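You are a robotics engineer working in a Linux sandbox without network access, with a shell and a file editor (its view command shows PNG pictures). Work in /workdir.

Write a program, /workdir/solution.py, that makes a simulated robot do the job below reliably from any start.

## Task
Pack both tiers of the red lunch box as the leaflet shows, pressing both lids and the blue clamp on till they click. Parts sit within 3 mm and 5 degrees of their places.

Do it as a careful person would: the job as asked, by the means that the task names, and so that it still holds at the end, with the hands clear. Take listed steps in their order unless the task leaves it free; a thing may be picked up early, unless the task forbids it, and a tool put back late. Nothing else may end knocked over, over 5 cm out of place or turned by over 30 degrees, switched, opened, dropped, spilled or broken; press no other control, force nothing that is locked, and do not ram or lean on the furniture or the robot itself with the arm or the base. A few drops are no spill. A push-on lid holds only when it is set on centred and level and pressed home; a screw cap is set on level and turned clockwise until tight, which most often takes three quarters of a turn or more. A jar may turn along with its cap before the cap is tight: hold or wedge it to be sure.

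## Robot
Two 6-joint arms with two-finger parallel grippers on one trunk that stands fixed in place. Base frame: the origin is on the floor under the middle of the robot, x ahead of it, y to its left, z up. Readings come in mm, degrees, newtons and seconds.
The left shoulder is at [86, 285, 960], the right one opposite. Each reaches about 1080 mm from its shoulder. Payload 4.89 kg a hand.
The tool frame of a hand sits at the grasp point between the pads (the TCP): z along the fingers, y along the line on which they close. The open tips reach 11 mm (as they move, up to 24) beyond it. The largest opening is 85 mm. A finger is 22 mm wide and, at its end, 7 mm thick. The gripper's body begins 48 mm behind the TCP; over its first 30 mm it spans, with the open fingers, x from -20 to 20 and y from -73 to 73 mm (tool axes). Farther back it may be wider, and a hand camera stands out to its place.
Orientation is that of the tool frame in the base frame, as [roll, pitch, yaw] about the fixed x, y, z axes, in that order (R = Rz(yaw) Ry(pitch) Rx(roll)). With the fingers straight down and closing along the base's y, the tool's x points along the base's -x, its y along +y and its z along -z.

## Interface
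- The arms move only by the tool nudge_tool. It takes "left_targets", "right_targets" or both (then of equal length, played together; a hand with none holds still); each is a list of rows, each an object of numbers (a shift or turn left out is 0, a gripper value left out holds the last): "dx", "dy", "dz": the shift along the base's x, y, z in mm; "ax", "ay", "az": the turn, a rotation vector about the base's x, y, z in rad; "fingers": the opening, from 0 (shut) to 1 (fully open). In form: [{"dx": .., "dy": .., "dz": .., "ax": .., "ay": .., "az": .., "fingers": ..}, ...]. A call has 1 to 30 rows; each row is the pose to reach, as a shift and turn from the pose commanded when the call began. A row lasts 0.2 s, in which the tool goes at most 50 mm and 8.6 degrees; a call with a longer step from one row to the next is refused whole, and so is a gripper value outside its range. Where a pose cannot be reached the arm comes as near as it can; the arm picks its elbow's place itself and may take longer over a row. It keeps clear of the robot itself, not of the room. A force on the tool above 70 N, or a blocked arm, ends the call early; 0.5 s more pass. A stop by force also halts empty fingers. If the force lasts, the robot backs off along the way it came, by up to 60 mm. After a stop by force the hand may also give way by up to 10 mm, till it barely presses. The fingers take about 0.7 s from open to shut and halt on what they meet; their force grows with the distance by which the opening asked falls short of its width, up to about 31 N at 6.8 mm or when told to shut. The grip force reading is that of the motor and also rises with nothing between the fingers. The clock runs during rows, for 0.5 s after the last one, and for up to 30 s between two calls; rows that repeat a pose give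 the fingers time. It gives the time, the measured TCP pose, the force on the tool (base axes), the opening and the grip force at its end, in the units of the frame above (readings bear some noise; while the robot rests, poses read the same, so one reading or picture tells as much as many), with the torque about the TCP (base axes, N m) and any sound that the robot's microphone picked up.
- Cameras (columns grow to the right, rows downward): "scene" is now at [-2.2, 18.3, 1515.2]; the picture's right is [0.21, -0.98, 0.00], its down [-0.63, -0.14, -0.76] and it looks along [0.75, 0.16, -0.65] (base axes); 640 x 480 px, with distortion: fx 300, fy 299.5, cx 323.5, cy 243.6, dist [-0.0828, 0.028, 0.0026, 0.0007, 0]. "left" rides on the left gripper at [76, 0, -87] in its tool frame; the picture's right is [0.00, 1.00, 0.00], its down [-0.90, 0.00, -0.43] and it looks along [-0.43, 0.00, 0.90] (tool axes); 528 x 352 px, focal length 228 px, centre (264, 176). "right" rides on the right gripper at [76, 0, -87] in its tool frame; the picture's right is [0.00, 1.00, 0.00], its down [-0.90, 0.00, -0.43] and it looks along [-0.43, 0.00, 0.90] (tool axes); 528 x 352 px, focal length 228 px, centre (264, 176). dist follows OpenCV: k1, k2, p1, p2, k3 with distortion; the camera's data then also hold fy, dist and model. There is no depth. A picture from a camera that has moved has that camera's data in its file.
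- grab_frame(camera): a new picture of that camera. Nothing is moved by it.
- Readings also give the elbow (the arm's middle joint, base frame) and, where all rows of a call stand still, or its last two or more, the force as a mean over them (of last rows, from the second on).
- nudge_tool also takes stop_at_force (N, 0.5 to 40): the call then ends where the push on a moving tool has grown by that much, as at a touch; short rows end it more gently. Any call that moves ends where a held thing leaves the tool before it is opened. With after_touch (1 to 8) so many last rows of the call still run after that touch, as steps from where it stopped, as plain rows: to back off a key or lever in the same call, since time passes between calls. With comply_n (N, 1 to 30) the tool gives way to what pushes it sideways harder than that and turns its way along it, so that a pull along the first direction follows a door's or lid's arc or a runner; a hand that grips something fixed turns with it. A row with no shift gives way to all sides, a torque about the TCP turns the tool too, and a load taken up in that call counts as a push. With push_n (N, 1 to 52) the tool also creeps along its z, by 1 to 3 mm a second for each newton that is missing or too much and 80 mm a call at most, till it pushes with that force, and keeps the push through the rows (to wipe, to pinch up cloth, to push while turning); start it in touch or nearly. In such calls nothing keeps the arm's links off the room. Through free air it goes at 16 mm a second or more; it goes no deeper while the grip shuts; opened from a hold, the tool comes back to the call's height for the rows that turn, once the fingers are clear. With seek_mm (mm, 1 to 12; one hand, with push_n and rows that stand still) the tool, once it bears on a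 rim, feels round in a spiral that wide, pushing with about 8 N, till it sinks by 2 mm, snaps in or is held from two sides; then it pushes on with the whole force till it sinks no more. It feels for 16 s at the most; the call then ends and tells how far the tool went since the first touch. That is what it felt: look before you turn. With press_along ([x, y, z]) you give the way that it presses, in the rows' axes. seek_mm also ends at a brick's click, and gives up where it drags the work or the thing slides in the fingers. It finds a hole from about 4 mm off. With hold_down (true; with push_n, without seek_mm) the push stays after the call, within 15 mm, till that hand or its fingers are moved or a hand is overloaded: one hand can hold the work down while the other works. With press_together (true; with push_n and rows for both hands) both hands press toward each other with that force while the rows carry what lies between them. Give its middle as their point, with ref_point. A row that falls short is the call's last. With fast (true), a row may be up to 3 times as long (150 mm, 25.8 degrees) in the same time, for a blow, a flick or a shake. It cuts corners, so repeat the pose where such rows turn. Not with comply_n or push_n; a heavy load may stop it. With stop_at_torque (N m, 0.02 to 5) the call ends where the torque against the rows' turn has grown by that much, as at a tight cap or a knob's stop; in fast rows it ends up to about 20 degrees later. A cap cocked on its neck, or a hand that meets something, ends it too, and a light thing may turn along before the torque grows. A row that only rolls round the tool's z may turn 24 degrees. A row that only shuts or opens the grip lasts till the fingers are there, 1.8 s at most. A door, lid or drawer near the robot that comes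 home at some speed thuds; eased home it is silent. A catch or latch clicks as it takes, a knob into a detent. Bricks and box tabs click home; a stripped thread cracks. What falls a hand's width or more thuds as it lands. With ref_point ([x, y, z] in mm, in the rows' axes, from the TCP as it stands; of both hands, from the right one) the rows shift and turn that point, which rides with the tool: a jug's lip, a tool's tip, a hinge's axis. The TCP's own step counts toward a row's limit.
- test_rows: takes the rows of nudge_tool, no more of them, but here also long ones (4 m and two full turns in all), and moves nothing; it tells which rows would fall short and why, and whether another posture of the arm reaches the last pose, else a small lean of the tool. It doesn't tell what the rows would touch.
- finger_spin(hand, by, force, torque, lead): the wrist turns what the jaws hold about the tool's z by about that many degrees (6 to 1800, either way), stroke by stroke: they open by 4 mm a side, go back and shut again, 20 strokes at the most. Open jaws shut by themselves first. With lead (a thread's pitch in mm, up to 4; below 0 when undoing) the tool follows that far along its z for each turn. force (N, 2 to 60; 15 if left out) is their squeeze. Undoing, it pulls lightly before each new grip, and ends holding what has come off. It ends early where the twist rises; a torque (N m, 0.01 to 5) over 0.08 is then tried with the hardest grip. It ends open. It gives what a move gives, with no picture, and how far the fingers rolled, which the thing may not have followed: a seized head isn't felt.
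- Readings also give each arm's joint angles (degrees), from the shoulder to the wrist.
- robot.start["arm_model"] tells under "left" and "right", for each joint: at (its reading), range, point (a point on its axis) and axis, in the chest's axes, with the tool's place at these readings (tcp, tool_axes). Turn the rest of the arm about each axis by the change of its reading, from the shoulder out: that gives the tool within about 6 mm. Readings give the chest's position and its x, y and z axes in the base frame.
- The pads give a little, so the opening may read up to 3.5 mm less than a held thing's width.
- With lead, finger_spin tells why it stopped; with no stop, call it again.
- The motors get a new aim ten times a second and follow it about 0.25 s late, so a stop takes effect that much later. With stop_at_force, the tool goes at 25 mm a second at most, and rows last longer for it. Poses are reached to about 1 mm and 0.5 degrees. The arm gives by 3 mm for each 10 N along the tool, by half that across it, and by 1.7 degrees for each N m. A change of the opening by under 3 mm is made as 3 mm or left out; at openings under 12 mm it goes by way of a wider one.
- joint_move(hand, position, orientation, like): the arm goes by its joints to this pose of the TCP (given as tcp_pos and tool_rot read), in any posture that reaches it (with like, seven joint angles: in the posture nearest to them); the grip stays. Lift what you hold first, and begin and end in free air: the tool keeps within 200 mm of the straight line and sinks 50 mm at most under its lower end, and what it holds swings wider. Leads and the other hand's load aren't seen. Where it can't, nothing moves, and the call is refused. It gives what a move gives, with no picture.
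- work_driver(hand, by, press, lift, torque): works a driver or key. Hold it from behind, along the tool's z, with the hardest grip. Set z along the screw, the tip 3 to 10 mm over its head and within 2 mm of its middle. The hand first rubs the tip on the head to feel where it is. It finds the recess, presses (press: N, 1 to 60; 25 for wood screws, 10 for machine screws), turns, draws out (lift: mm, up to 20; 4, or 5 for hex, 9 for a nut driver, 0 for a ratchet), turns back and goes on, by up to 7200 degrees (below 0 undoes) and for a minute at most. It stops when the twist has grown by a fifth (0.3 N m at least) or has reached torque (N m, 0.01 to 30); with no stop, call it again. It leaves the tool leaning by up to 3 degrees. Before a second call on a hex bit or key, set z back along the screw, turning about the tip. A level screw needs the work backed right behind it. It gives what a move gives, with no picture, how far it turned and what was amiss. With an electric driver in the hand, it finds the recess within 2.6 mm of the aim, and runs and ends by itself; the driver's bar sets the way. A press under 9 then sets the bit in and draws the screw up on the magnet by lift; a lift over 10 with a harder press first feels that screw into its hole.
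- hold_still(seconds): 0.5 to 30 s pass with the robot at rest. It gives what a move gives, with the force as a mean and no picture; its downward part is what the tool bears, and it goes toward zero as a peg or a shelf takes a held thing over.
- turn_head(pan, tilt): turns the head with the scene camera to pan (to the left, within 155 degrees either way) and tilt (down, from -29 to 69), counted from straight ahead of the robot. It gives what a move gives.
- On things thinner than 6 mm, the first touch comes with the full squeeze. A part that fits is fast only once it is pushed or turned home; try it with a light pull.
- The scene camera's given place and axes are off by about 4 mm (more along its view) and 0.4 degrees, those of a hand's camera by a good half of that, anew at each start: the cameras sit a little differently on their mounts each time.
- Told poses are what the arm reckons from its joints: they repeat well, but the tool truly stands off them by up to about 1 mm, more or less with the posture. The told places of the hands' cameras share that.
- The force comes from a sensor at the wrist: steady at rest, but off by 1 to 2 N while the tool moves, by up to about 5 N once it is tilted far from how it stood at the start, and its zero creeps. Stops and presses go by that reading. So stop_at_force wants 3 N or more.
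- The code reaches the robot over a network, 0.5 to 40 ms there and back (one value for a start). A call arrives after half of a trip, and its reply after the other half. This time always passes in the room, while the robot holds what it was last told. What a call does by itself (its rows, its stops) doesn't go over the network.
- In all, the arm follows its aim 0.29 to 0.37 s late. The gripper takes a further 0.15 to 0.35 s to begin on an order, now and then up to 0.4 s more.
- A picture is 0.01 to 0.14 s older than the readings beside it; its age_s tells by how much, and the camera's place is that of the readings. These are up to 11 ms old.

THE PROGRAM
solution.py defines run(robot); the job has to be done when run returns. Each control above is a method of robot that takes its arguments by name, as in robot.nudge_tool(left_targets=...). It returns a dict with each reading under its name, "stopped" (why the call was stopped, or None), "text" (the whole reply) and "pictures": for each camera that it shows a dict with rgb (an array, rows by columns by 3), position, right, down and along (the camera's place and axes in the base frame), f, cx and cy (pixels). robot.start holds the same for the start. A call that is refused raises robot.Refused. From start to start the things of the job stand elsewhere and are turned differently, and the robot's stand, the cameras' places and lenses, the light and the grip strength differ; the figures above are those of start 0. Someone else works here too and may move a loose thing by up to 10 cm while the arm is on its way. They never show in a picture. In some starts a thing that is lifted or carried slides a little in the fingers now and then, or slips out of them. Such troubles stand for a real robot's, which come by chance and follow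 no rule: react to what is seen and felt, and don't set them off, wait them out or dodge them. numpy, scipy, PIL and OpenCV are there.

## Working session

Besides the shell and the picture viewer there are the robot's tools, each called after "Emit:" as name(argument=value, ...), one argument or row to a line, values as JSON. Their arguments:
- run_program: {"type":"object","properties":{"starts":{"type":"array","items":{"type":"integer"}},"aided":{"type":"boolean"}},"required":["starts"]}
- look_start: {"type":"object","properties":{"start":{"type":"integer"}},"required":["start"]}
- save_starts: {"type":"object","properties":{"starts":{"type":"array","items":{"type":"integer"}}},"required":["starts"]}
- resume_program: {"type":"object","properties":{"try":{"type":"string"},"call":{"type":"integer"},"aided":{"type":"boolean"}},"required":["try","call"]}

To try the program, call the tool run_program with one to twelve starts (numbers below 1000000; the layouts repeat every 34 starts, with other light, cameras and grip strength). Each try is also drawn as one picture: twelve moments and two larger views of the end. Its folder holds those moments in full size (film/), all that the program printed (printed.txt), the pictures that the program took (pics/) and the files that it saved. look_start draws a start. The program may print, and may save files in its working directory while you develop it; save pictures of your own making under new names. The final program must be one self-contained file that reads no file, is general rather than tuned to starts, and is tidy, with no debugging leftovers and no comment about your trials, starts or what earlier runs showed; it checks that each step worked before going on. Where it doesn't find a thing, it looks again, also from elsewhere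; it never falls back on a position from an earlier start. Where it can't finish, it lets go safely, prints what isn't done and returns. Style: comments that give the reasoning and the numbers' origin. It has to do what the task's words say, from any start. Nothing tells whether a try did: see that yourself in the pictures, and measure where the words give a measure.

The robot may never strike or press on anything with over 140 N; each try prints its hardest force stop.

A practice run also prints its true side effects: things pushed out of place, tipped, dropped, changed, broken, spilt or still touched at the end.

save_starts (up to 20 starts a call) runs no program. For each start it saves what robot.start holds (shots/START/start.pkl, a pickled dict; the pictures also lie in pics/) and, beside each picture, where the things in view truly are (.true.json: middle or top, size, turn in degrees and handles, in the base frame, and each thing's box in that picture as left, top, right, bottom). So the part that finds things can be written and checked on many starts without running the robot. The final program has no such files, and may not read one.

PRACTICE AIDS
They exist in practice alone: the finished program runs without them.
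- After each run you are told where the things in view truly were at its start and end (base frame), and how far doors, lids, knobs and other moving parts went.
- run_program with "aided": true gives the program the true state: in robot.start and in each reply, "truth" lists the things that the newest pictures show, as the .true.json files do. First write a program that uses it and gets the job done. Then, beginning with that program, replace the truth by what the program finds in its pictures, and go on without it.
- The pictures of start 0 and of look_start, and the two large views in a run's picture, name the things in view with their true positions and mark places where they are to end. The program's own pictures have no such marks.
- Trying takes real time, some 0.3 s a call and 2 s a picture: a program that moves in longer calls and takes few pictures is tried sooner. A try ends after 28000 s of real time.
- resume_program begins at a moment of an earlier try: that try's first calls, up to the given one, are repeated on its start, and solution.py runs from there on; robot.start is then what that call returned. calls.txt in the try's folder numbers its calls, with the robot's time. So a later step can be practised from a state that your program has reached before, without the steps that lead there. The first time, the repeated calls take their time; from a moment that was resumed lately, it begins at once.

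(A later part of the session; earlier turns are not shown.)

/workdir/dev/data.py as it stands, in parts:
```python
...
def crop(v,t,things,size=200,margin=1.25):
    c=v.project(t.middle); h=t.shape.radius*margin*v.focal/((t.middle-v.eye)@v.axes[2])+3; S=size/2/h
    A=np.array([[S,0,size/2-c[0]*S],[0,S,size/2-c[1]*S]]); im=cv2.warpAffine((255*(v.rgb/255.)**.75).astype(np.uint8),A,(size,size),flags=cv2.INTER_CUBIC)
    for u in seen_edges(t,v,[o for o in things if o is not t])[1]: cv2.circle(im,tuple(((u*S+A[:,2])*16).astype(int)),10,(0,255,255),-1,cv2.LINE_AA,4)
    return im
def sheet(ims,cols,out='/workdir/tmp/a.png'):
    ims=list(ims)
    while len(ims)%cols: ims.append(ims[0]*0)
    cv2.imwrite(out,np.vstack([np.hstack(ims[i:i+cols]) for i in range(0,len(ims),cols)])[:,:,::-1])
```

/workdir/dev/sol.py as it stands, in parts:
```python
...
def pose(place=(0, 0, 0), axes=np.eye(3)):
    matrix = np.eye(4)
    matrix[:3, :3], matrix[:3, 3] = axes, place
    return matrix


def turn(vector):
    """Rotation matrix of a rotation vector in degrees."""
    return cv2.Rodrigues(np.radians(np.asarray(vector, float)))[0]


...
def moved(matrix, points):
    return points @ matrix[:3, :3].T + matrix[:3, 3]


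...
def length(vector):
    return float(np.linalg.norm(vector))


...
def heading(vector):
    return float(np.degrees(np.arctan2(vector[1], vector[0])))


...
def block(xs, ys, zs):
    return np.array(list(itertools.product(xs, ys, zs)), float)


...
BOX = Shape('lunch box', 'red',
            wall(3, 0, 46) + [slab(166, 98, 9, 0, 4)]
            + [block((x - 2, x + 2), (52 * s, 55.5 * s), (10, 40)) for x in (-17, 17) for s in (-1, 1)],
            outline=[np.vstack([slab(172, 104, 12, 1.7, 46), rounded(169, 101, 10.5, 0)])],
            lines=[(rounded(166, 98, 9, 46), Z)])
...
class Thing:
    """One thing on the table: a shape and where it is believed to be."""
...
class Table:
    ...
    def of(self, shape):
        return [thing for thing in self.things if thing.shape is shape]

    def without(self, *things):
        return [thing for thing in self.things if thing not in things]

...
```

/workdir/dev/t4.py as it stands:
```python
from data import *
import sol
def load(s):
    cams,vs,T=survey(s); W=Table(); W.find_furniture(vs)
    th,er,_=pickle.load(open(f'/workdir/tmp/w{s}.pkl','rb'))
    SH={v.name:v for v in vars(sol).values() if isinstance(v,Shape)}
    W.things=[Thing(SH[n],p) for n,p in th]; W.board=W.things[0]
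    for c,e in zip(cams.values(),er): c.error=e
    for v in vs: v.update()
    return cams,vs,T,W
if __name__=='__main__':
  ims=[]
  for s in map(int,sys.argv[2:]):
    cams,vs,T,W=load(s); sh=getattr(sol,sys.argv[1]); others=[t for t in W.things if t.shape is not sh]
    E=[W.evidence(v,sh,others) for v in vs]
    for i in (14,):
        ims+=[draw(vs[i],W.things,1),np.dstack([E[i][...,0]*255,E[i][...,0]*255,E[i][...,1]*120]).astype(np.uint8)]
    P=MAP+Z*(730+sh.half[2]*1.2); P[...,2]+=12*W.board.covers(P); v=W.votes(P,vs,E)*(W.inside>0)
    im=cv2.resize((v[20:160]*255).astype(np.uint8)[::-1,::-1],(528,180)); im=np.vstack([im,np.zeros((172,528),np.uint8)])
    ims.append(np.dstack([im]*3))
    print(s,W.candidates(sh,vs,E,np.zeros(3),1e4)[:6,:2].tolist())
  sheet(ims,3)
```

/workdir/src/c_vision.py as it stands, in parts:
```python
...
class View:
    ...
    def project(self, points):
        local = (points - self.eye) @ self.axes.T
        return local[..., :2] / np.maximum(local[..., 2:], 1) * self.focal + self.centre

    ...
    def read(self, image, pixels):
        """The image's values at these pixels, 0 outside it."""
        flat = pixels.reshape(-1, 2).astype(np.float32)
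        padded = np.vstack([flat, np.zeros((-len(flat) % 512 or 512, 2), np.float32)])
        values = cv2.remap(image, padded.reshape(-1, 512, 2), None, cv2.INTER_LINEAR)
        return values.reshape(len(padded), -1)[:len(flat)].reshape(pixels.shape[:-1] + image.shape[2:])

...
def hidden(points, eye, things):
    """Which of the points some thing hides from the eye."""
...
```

View /workdir/start0/pics/000_scene.png

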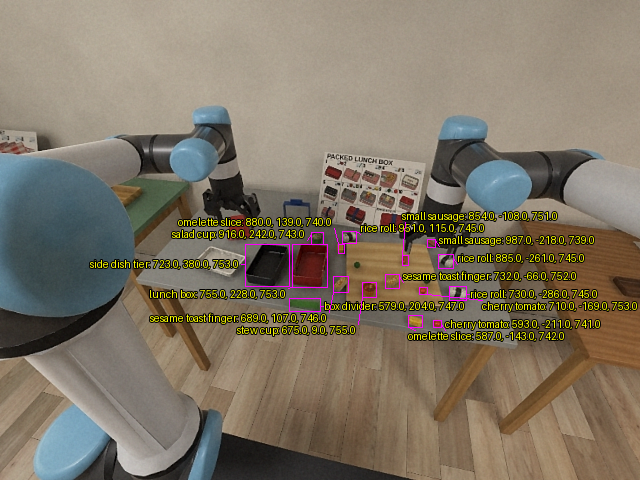

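```bash
cd /workdir && ls tmp runs/004_start28 runs/005_start28 runs/002_start1 | head -120; cat dev/t8.py dev/t5.py
```

```text
runs/002_start1:
pics

runs/004_start28:
calls.txt
film
film.png
leaf_0_-160.pkl
leaf_0_-80.pkl
leaf_0_0.pkl
leaf_0_160.pkl
leaf_0_80.pkl
leaf_1_-160.pkl
leaf_1_-80.pkl
leaf_1_0.pkl
leaf_1_160.pkl
leaf_1_80.pkl
leaf_2_-160.pkl
leaf_2_-80.pkl
leaf_2_0.pkl
leaf_2_160.pkl
leaf_2_80.pkl
pics
printed.txt
solution.py

runs/005_start28:
calls.txt
film
film.png
leaf_left_0_110_0.pkl
leaf_left_0_110_1.pkl
leaf_left_0_110_2.pkl
leaf_left_0_140_0.pkl
leaf_left_0_140_1.pkl
leaf_left_0_140_2.pkl
leaf_left_0_170_0.pkl
leaf_left_0_170_1.pkl
leaf_left_0_170_2.pkl
leaf_left_0_200_0.pkl
leaf_left_0_200_1.pkl
leaf_left_0_200_2.pkl
leaf_left_0_75_0.pkl
leaf_left_0_75_1.pkl
leaf_left_0_75_2.pkl
leaf_left_1_110_0.pkl
leaf_left_1_110_1.pkl
leaf_left_1_110_2.pkl
leaf_left_1_140_0.pkl
leaf_left_1_140_1.pkl
leaf_left_1_140_2.pkl
leaf_left_1_170_0.pkl
leaf_left_1_170_1.pkl
leaf_left_1_170_2.pkl
leaf_left_1_200_0.pkl
leaf_left_1_200_1.pkl
leaf_left_1_200_2.pkl
leaf_left_1_55_0.pkl
leaf_left_1_55_1.pkl
leaf_left_1_55_2.pkl
leaf_left_1_80_0.pkl
leaf_left_1_80_1.pkl
leaf_left_1_80_2.pkl
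leaf_right_0_110_0.pkl
leaf_right_0_110_1.pkl
leaf_right_0_110_2.pkl
leaf_right_0_140_0.pkl
leaf_right_0_140_1.pkl
leaf_right_0_140_2.pkl
leaf_right_0_170_0.pkl
leaf_right_0_170_1.pkl
leaf_right_0_170_2.pkl
leaf_right_0_200_0.pkl
leaf_right_0_200_1.pkl
leaf_right_0_200_2.pkl
leaf_right_0_75_0.pkl
leaf_right_0_75_1.pkl
leaf_right_0_75_2.pkl
leaf_right_1_110_0.pkl
leaf_right_1_110_1.pkl
leaf_right_1_110_2.pkl
leaf_right_1_140_0.pkl
leaf_right_1_140_1.pkl
leaf_right_1_140_2.pkl
leaf_right_1_170_0.pkl
leaf_right_1_170_1.pkl
leaf_right_1_170_2.pkl
leaf_right_1_200_0.pkl
leaf_right_1_200_1.pkl
leaf_right_1_200_2.pkl
leaf_right_1_55_0.pkl
leaf_right_1_55_1.pkl
leaf_right_1_55_2.pkl
leaf_right_1_80_0.pkl
leaf_right_1_80_1.pkl
leaf_right_1_80_2.pkl
pics
printed.txt
solution.py

tmp:
Q.pkl
a.png
b.png
c.png
cl.py
d.png
geo.py
grip.py
leaf.py
leaf2.py
leaf3.py
leaf4.py
leaf5.py
leaf6.py
leaf7.py
leafH.pkl
mont.py
mont0.png
mont1.png
from data import *
np.set_printoptions(suppress=True,linewidth=220)
for s in (34,37,39,40):
    for k in ('left','right'):
        ps=[pickle.load(open(f'/workdir/runs/008_start{s}/sv_{k}_{i}.pkl','rb')) for i in range(10)]
        # solve position - tcp = R m + b
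        A=np.vstack([np.hstack([p['R'],np.eye(3)])[:2] for p in ps]); y=np.concatenate([(np.array(p['position'])-p['tcp']-p['R']@[0,0,-87])[:2] for p in ps])
        x=np.linalg.lstsq(A[:,[0,1,3,4]],y,rcond=None)[0]
        print(s,k,x.round(2),' | '.join(' '.join(f'{v:.1f}' for v in np.array(p['position'])-p['tcp']-p['R']@[75.7,0,-87]) for p in ps))
print(ps[0].keys(),ps[0]['position'],ps[0]['right'])
from t4 import *
from t2 import NAME
ims=[]
for s in range(34,46):
    cams,vs,T,W=load(s)
    for i,t in enumerate(T):
        if NAME[t['name']].name!=sys.argv[1]: continue
        fs=sorted(glob.glob(f'/workdir/runs/008_start{s}/cl_{i}_*.pkl'))
        if not fs: continue
        th=Thing(NAME[t['name']],pose(t['centre']))
        for f in fs[:4]:
            v=mkview(f,cams['right']); c=v.project(th.middle); size=190; h=th.shape.radius*1.2*v.focal/((th.middle-v.eye)@v.axes[2])+3; S=size/2/h
            A=np.array([[S,0,size/2-c[0]*S],[0,S,size/2-c[1]*S]]); im=cv2.warpAffine(v.rgb,A,(size,size),flags=cv2.INTER_CUBIC)
            cv2.putText(im,f"{s} t{t['tilt']} d{int(length(th.middle-v.eye))}",(2,12),0,.45,(255,0,255),1); ims.append(im)
sheet(ims[:48],8)
```

```bash
cd /workdir && ls tmp/*.png && python -c "
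import pickle,cv2,numpy as np
p=pickle.load(open('runs/004_start28/leaf_1_0.pkl','rb'))
im=cv2.resize(p['rgb'],None,fx=2.5,fy=2.5,interpolation=cv2.INTER_CUBIC)
cv2.imwrite('tmp/a.png',im[:,:,::-1])
"; tail -30 runs/011_start28/printed.txt | cut -c1-400
```

```text
tmp/a.png
tmp/b.png
tmp/c.png
tmp/d.png
tmp/mont0.png
tmp/mont1.png
tmp/mont2.png
tmp/panel1.png
tmp/panel10.png
tmp/panel11.png
tmp/panel12.png
tmp/panel13.png
tmp/panel2.png
tmp/panel3.png
tmp/panel4.png
tmp/panel5.png
tmp/panel6.png
tmp/panel7.png
tmp/panel8.png
tmp/panel9.png
 seek p [894.  117.7  44.2] F [-1.5 -1.3  6.7] T [0.11, 0.05, -0.07] w 2.9 stop  {"left joints allow a turn about the tool's z of": [140.0, -200.0], 'the left tool went since the first touch': [-0.7, 2.8, 0.0]} [([877.0, 97.0, 753.0], 52.0, 0), ([893.0, 119.0, 751.0], 52.0, 0), ([815.0, 330.0, 753.0], 172.0, 0)]
  go err [ 0.7  0.9 -3.7]
lift white p [640.  382.7  79.4] F [ 0.4 -0.1 -1.1] T [0.03, 0.06, -0.01] w 6.0 stop  {"left joints allow a turn about the tool's z of": [240.0, -100.0]} [([877.0, 97.0, 753.0], 52.0, 0), ([893.0, 119.0, 751.0], 52.0, 0), ([815.0, 330.0, 753.0], 172.0, 0)]
  go err [ 0.2 -0.6  9.6]
white touch (want [878.18        94.69        68.34640355]) p [878.4  94.1  74.9] F [ 0.5  0.1 -0.2] T [-0.01, 0.08, 0.01] w 6.0 stop stopped in row 9 (left hand): the force on the tool changed by as much as was asked; the commanded pose now lies on the row's line, as far along as th {"left joints allow a turn about the tool's z of": [240.0, -110.0], 'stopped in row 9 (left hand)': "the force on t
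 seek p [877.   93.8  69.4] F [0.6 0.4 2. ] T [-0.03, 0.04, 0.01] w 6.0 stop stopped in row 5 (left hand): it sank and bears again, or is held from two sides; the commanded pose is now the measured one {"left joints allow a turn about the tool's z of": [240.0, -110.0], 'the left tool went since the first touch': [-1.7, -0.1, -4.6], 'heard': 'snap', 'stopped in row 5 (left hand)': 'it sank and bear
lift tier p [823.7 379.8  99.7] F [ 0.1 -0.3 -1.2] T [0.08, 0.01, 0.0] w 2.9 stop  {"left joints allow a turn about the tool's z of": [160.0, -190.0]} [([877.0, 94.0, 753.0], 51.0, 0), ([893.0, 113.0, 751.0], 51.0, 0), ([815.0, 330.0, 802.0], 172.0, 0)]
  go err [0.5 0.2 4.3]
tier touch (want [838.78480233 126.28538575 103.84640355]) p [839.3 126.5 105.1] F [ 0.2 -0.2  0.9] T [-0.05, 0.06, 0.0] w 2.9 stop stopped in row 10 (left hand): the force on the tool changed by as much as was asked; the commanded pose now lies on the row's line, as far along as t {"left joints allow a turn about the tool's z of": [230.0, -110.0], 'stopped in row 10 (left hand)': "the force on th
 seek p [839.1 129.6 105.3] F [-1.9 -1.1  6.5] T [0.06, 0.07, 0.12] w 3.1 stop  {"left joints allow a turn about the tool's z of": [230.0, -110.0], 'the left tool went since the first touch': [0.0, 3.3, -0.1]} [([877.0, 97.0, 753.0], 51.0, 0), ([893.0, 117.0, 751.0], 51.0, 0), ([877.0, 97.0, 808.0], -129.0, 0)]
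  go err [-0.1  0.1 -3.7]
  go err [0.1 0.1 6.4]
tier floor 63.36100803118357
lift red p [858.6 594.7  85.9] F [ 0.3 -0.2 -1.3] T [0.05, 0.02, -0.01] w 26.0 stop  {"left joints allow a turn about the tool's z of": [190.0, -150.0]} [([877.0, 97.0, 753.0], 51.0, 0), ([893.0, 117.0, 751.0], 51.0, 0), ([877.0, 97.0, 808.0], -129.0, 0)]
  go err [0.3 0.6 7.3]
red touch (want [851.58982387  61.53562573 128.34640355]) p [851.9  62.1 132.6] F [0.1 0.2 0.5] T [-0.05, 0.05, 0.02] w 26.0 stop stopped in row 10 (left hand): the force on the tool changed by as much as was asked; the commanded pose now lies on the row's line, as far along as t {"left joints allow a turn about the tool's z of": [60.0, -280.0], 'stopped in row 10 (left hand)': "the force on the t
 seek p [854.5  62.7 132.3] F [-1.2  2.2  7.7] T [0.05, 0.07, -0.06] w 26.0 stop  {"left joints allow a turn about the tool's z of": [60.0, -280.0], 'the left tool went since the first touch': [2.8, 0.9, -0.1]} [([881.0, 97.0, 753.0], 51.0, 0), ([898.0, 117.0, 751.0], 51.0, 0), ([881.0, 97.0, 808.0], -129.0, 0)]
  go err [ 0.  -0.9 -4.4]
  go err [-0.1 -0.2 15.7]
redtop p [878.1  94.5 137.2] F [0.7 0.  1.1] T [0.01, 0.07, 0.01] w 9.9 stop stopped in row 3 (left hand): the force on the tool changed by as much as was asked; the commanded pose now lies on the row's line, as far along as th {"left joints allow a turn about the tool's z of": [150.0, -200.0], 'stopped in row 3 (left hand)': "the force on the tool changed by as much as was asked; the commanded po
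tips 112.70489151240781
push p [878.7  94.4 136.6] F [-4.3  2.3 40.7] T [-0.41, 0.54, -0.08] w 9.9 stop  {"left joints allow a turn about the tool's z of": [150.0, -200.0]} [([882.0, 97.0, 753.0], 51.0, 0), ([898.0, 117.0, 751.0], 51.0, 0), ([882.0, 97.0, 808.0], -129.0, 0)]
  go err [ -0.5  -0.4 -23.6]
lift clamp p [952.4 321.7 171.2] F [ 0.1  0.1 -0.9] T [0.0, 0.02, -0.01] w 8.1 stop  {"left joints allow a turn about the tool's z of": [260.0, -80.0]} [([882.0, 97.0, 753.0], 51.0, 0), ([898.0, 117.0, 751.0], 51.0, 0), ([882.0, 97.0, 808.0], -129.0, 0)]
  go err [ -1.6   0.8 -24. ]
  go err [-0.1  0.5  9.5]
clamp touch (want [878.18        94.69       131.84640355]) p [878.1  95.2 138.3] F [ 0.4 -0.1  0.3] T [0.03, 0.06, 0.0] w 8.1 stop stopped in row 25 (left hand): the force on the tool changed by as much as was asked; the commanded pose now lies on the row's line, as far along as t {"left joints allow a turn about the tool's z of": [150.0, -200.0], 'stopped in row 25 (left hand)': "the force on th
 seek p [881.1  96.2 137.6] F [-1.4  1.6  7.6] T [0.05, 0.12, 0.14] w 8.1 stop  {"left joints allow a turn about the tool's z of": [150.0, -200.0], 'the left tool went since the first touch': [2.9, 1.1, -0.3]} [([879.0, 97.0, 753.0], 51.0, 0), ([896.0, 117.0, 751.0], 51.0, 0), ([879.0, 97.0, 808.0], -129.0, 0)]
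 seek p [883.8  96.5 137.5] F [-1.6  2.1  6.4] T [0.14, 0.11, 0.04] w 8.1 stop  {"left joints allow a turn about the tool's z of": [150.0, -200.0], 'the left tool went since the first touch': [2.7, 0.5, -0.2]} [([881.0, 98.0, 753.0], 51.0, 0), ([898.0, 118.0, 751.0], 52.0, 0), ([882.0, 98.0, 808.0], -129.0, 0)]
  go err [-0.2 -1.1 -4.7]
```

View /workdir/tmp/a.png

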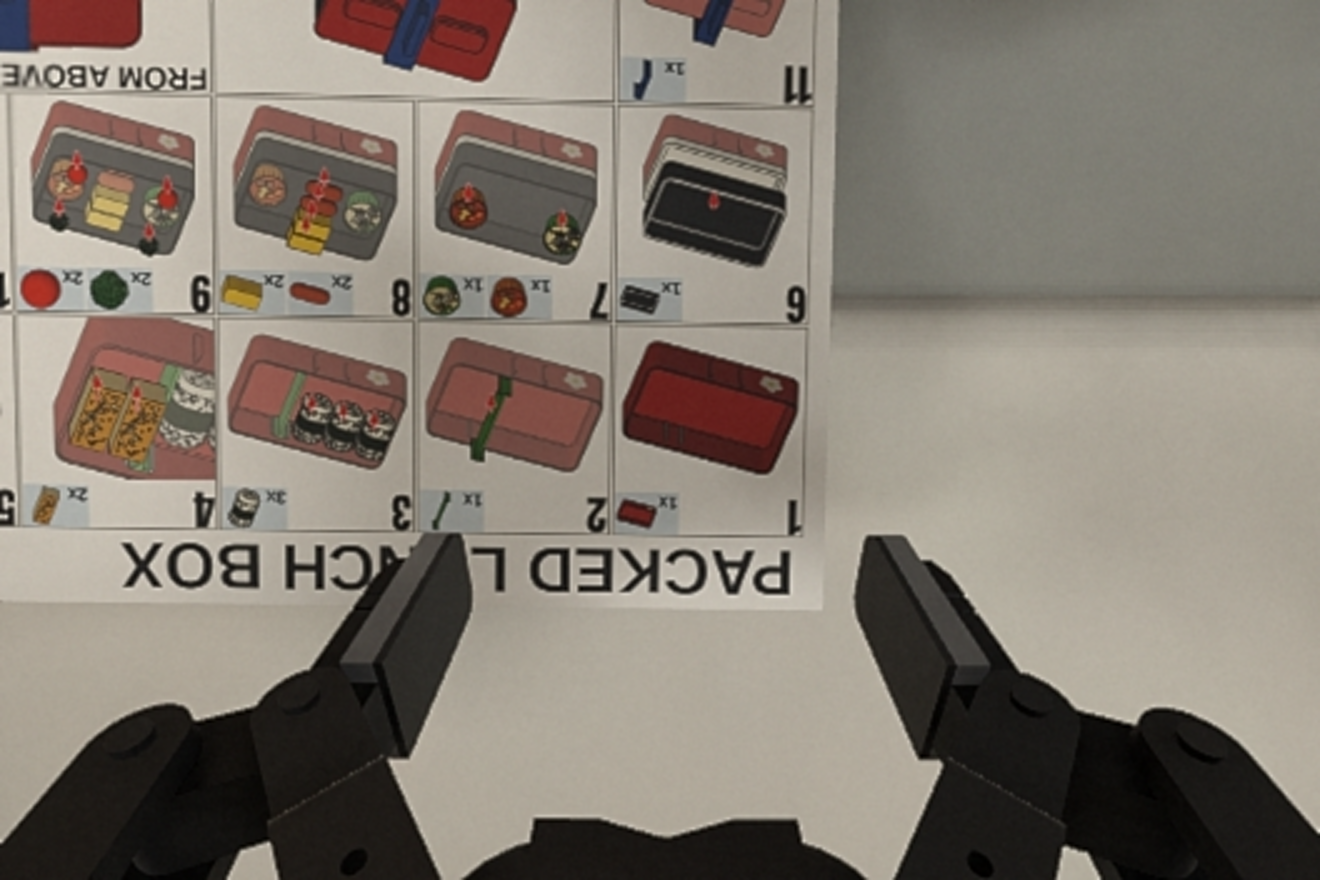

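```bash
cd /workdir/dev && cat > t10.py <<'E'
from t4 import *
ims=[]
def ribs(box,views,others):
    pts=moved(box.pose,block((17.5,34.2),(-46.5,46.5),np.arange(-12,13,2)))
    out=[]
    for v in views:
        px=v.project(pts); seen=(v.read(v.free,px)>0)&~hidden(pts,v.eye,others+[box])
        c=v.read(v.rgb,px[seen]).astype(float); out.append(c[:,1]/np.maximum(c[:,0],20))
    out=np.concatenate(out); return out.mean(),len(out)
for s in map(int,sys.argv[1:]):
    cams,vs,T,W=load(s); box=W.of(BOX)[0]; t=[t for t in T if t['name']=='lunch box'][0]
    if abs((heading(box.pose[:3,0])-t['yaw']+180)%360-180)>90: box.pose=box.pose@pose(axes=turn(Z*180))
    o=W.without(box); print(s,ribs(box,vs,o),ribs(Thing(BOX,box.pose@pose(axes=turn(Z*180))),vs,o))
    for v in sorted(vs,key=lambda v:length(v.eye-box.middle))[:2]: ims.append(crop(v,box,W.things,330,1.0))
sheet(ims[:12],4)
E
python t10.py 34 35 36 37 38 39 40 41 42 43 44 45; python - <<'E'
import json,glob
from collections import defaultdict
d=defaultdict(list)
for s in range(34):
    for f in glob.glob(f'/workdir/shots/{s}/pics/*scene*.true.json'):
        j=json.load(open(f)); j=j if isinstance(j,list) else j.get('things',j)
        for t in j:
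            d[t['name']].append((t['tilt'],t['centre'][2]))
for k in ('small sausage','cherry tomato','broccoli floret'): print(k,sorted(d[k]))
print(d.keys())
E
```

```text
34 (np.float64(0.6492722546472679), 322) (np.float64(0.14440494836457363), 296)
35 (np.float64(0.4981719687716835), 391) (np.float64(0.2113246833313053), 451)
36 (np.float64(0.5983470217686222), 443) (np.float64(0.18167126821400476), 438)
37 (np.float64(0.6669053981511409), 370) (np.float64(0.20150694193330135), 422)
38 (np.float64(0.6216599487582375), 427) (np.float64(0.15559428808159054), 427)
39 (np.float64(0.623205141259028), 310) (np.float64(0.15123579742003046), 318)
40 (np.float64(0.6029164165854479), 475) (np.float64(0.1617726079295059), 414)
41 (np.float64(0.6376023946476482), 364) (np.float64(0.17732485853648697), 393)
42 (np.float64(0.6647543733372148), 346) (np.float64(0.1608809913820914), 347)
43 (np.float64(0.6770365422185189), 327) (np.float64(0.15864219018647052), 324)
44 (np.float64(0.5278621694300933), 449) (np.float64(0.18135525448231382), 408)
45 (np.float64(0.5824101700948301), 287) (np.float64(0.14847964876215552), 303)
small sausage [(0, 739.0), (0, 739.0), (0, 739.0), (0, 739.0), (0, 739.0), (0, 739.0), (0, 739.0), (0, 739.0), (0, 739.0), (0, 739.0), (0, 739.0), (0, 739.0), (0, 739.0), (0, 739.0), (0, 739.0), (0, 739.0), (0, 739.0), (0, 739.0), (0, 739.0), (0, 739.0), (0, 739.0), (0, 739.0), (0, 739.0), (0, 739.0), (0, 739.0), (0, 739.0), (0, 739.0), (0, 739.0), (0, 751.0), (0, 751.0), (0, 751.0), (0, 751.0), (0, 751.0), (0, 751.0), (0, 751.0), (0, 751.0), (0, 751.0), (0, 751.0), (0, 751.0), (0, 751.0), (0, 751.0), (0, 751.0), (0, 751.0), (0, 751.0), (0, 751.0), (0, 751.0), (0, 751.0), (0, 751.0), (0, 751.0), (0, 751.0), (0, 751.0), (0, 751.0), (0, 751.0), (0, 751.0), (0, 751.0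), (0, 751.0), (0, 751.0), (13, 742.0), (30, 746.0), (31, 745.0), (32, 746.0), (38, 747.0), (108, 739.0), (108, 739.0), (108, 739.0), (108, 739.0), (108, 739.0), (144, 739.0)]
cherry tomato [(0, 741.0), (0, 741.0), (0, 741.0), (0, 741.0), (0, 741.0), (0, 741.0), (0, 741.0), (0, 741.0), (0, 741.0), (0, 741.0), (0, 741.0), (0, 741.0), (0, 741.0), (0, 741.0), (0, 741.0), (0, 741.0), (0, 741.0), (0, 741.0), (0, 741.0), (0, 741.0), (0, 741.0), (0, 741.0), (0, 741.0), (0, 741.0), (0, 741.0), (0, 741.0), (0, 741.0), (0, 741.0), (0, 741.0), (0, 741.0), (0, 741.0), (0, 741.0), (0, 741.0), (0, 741.0), (0, 741.0), (0, 753.0), (0, 753.0), (0, 753.0), (0, 753.0), (0, 753.0), (0, 753.0), (0, 753.0), (0, 753.0), (0, 753.0), (0, 753.0), (0, 753.0), (0, 753.0), (0, 753.0), (0, 753.0), (0, 753.0), (0, 753.0), (0, 753.0), (0, 753.0), (0, 753.0), (0, 753.0), (0, 753.0), (0, 753.0), (0, 753.0), (0, 753.0), (0, 753.0), (0, 753.0), (0, 753.0), (0, 753.0), (40, 742.0), (77, 741.0), (103, 741.0), (103, 742.0), (140, 742.0)]
broccoli floret []
dict_keys(['lunch box', 'box divider', 'side dish tier', 'rice roll', 'sesame toast finger', 'salad cup', 'stew cup', 'omelette slice', 'small sausage', 'cherry tomato', 'broccoli floret'])
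```

View /workdir/tmp/a.png

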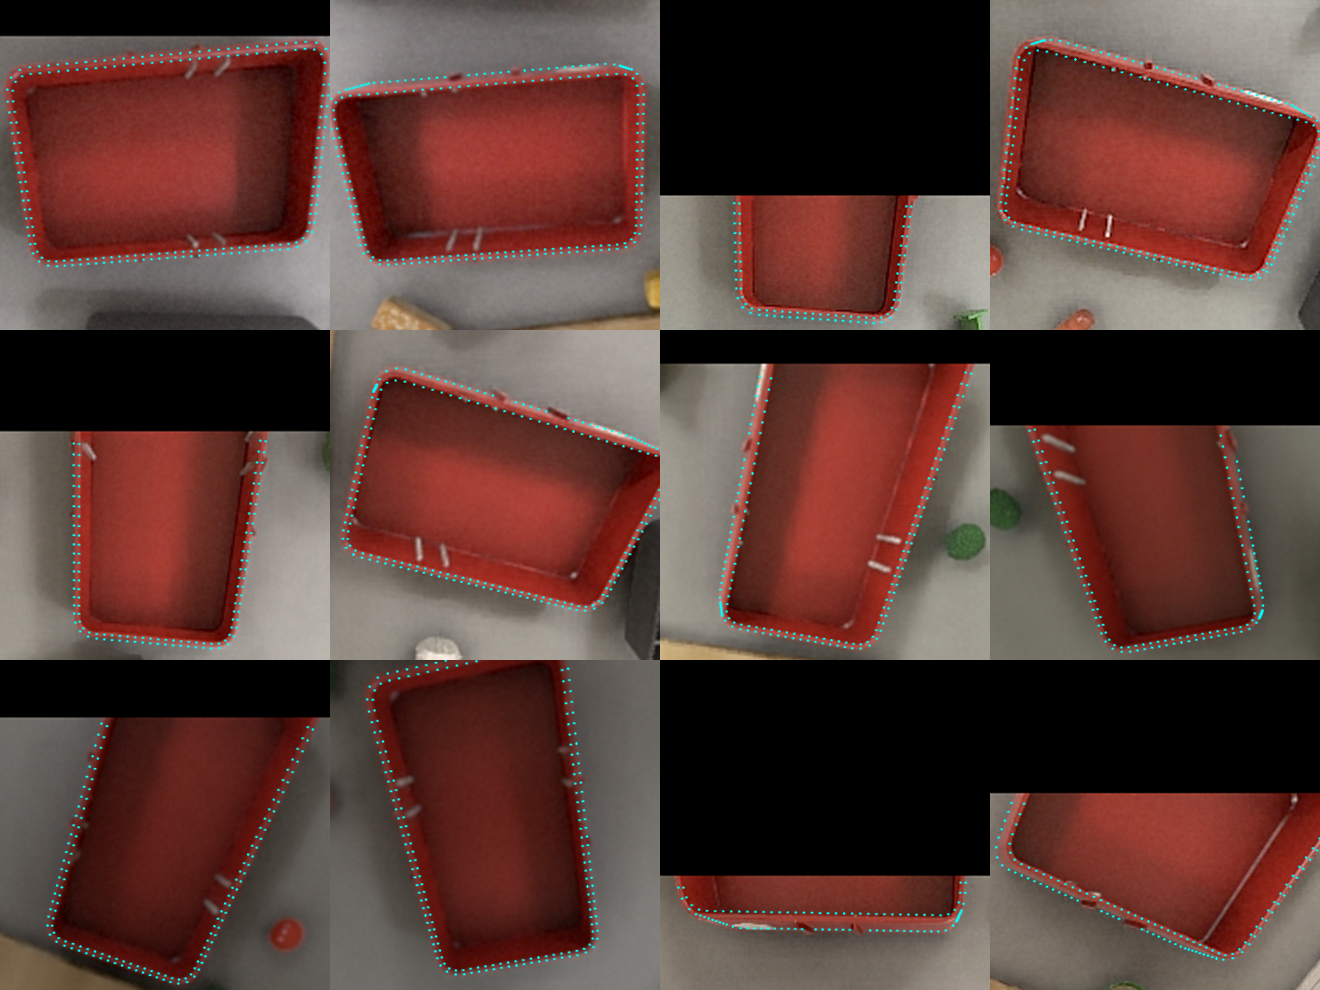

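```bash
cd /workdir/dev && python t5.py sausage; cp ../tmp/a.png ../tmp/b.png; python - <<'E'
import json,glob
for s in range(34):
    for f in glob.glob(f'/workdir/shots/{s}/pics/*scene*.true.json'):
        j=json.load(open(f)); j=j if isinstance(j,list) else j.get('things',j)
        for t in j:
            if t['name'] in('small sausage','cherry tomato') and t['tilt']>0: print(s,t['name'],t['tilt'],t['centre'],t['size'])
E
python - <<'E'
import cv2,numpy as np
ims=[cv2.imread(f'/workdir/tmp/panel{k}.png') for k in (8,9)]
print([i.shape for i in ims]); h=min(i.shape[0] for i in ims)
cv2.imwrite('/workdir/tmp/c.png',np.hstack([i[:h] for i in ims]))
E
```

```text
0 small sausage 144 [987.0, -218.0, 739.0] [44.0, 19.0, 18.0]
1 cherry tomato 77 [680.0, -354.0, 741.0] [24.0, 24.0, 22.0]
6 small sausage 108 [970.0, -275.0, 739.0] [44.0, 19.0, 18.0]
7 small sausage 32 [935.0, -289.0, 746.0] [44.0, 19.0, 18.0]
7 cherry tomato 140 [877.0, -382.0, 742.0] [24.0, 24.0, 22.0]
8 small sausage 30 [936.0, -266.0, 746.0] [44.0, 19.0, 18.0]
9 cherry tomato 103 [642.0, -376.0, 741.0] [24.0, 24.0, 22.0]
10 small sausage 108 [861.0, -260.0, 739.0] [44.0, 19.0, 18.0]
13 small sausage 108 [948.0, -177.0, 739.0] [44.0, 19.0, 18.0]
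24 small sausage 108 [963.0, -377.0, 739.0] [44.0, 19.0, 18.0]
25 cherry tomato 103 [715.0, -24.0, 742.0] [24.0, 24.0, 22.0]
27 small sausage 108 [594.0, -240.0, 739.0] [44.0, 19.0, 18.0]
29 small sausage 31 [603.0, -78.0, 745.0] [44.0, 19.0, 18.0]
30 small sausage 38 [704.0, 76.0, 747.0] [44.0, 19.0, 18.0]
31 small sausage 13 [888.0, -370.0, 742.0] [44.0, 19.0, 18.0]
33 cherry tomato 40 [785.0, -12.0, 742.0] [24.0, 24.0, 22.0]
[(900, 840, 3), (900, 840, 3)]
```

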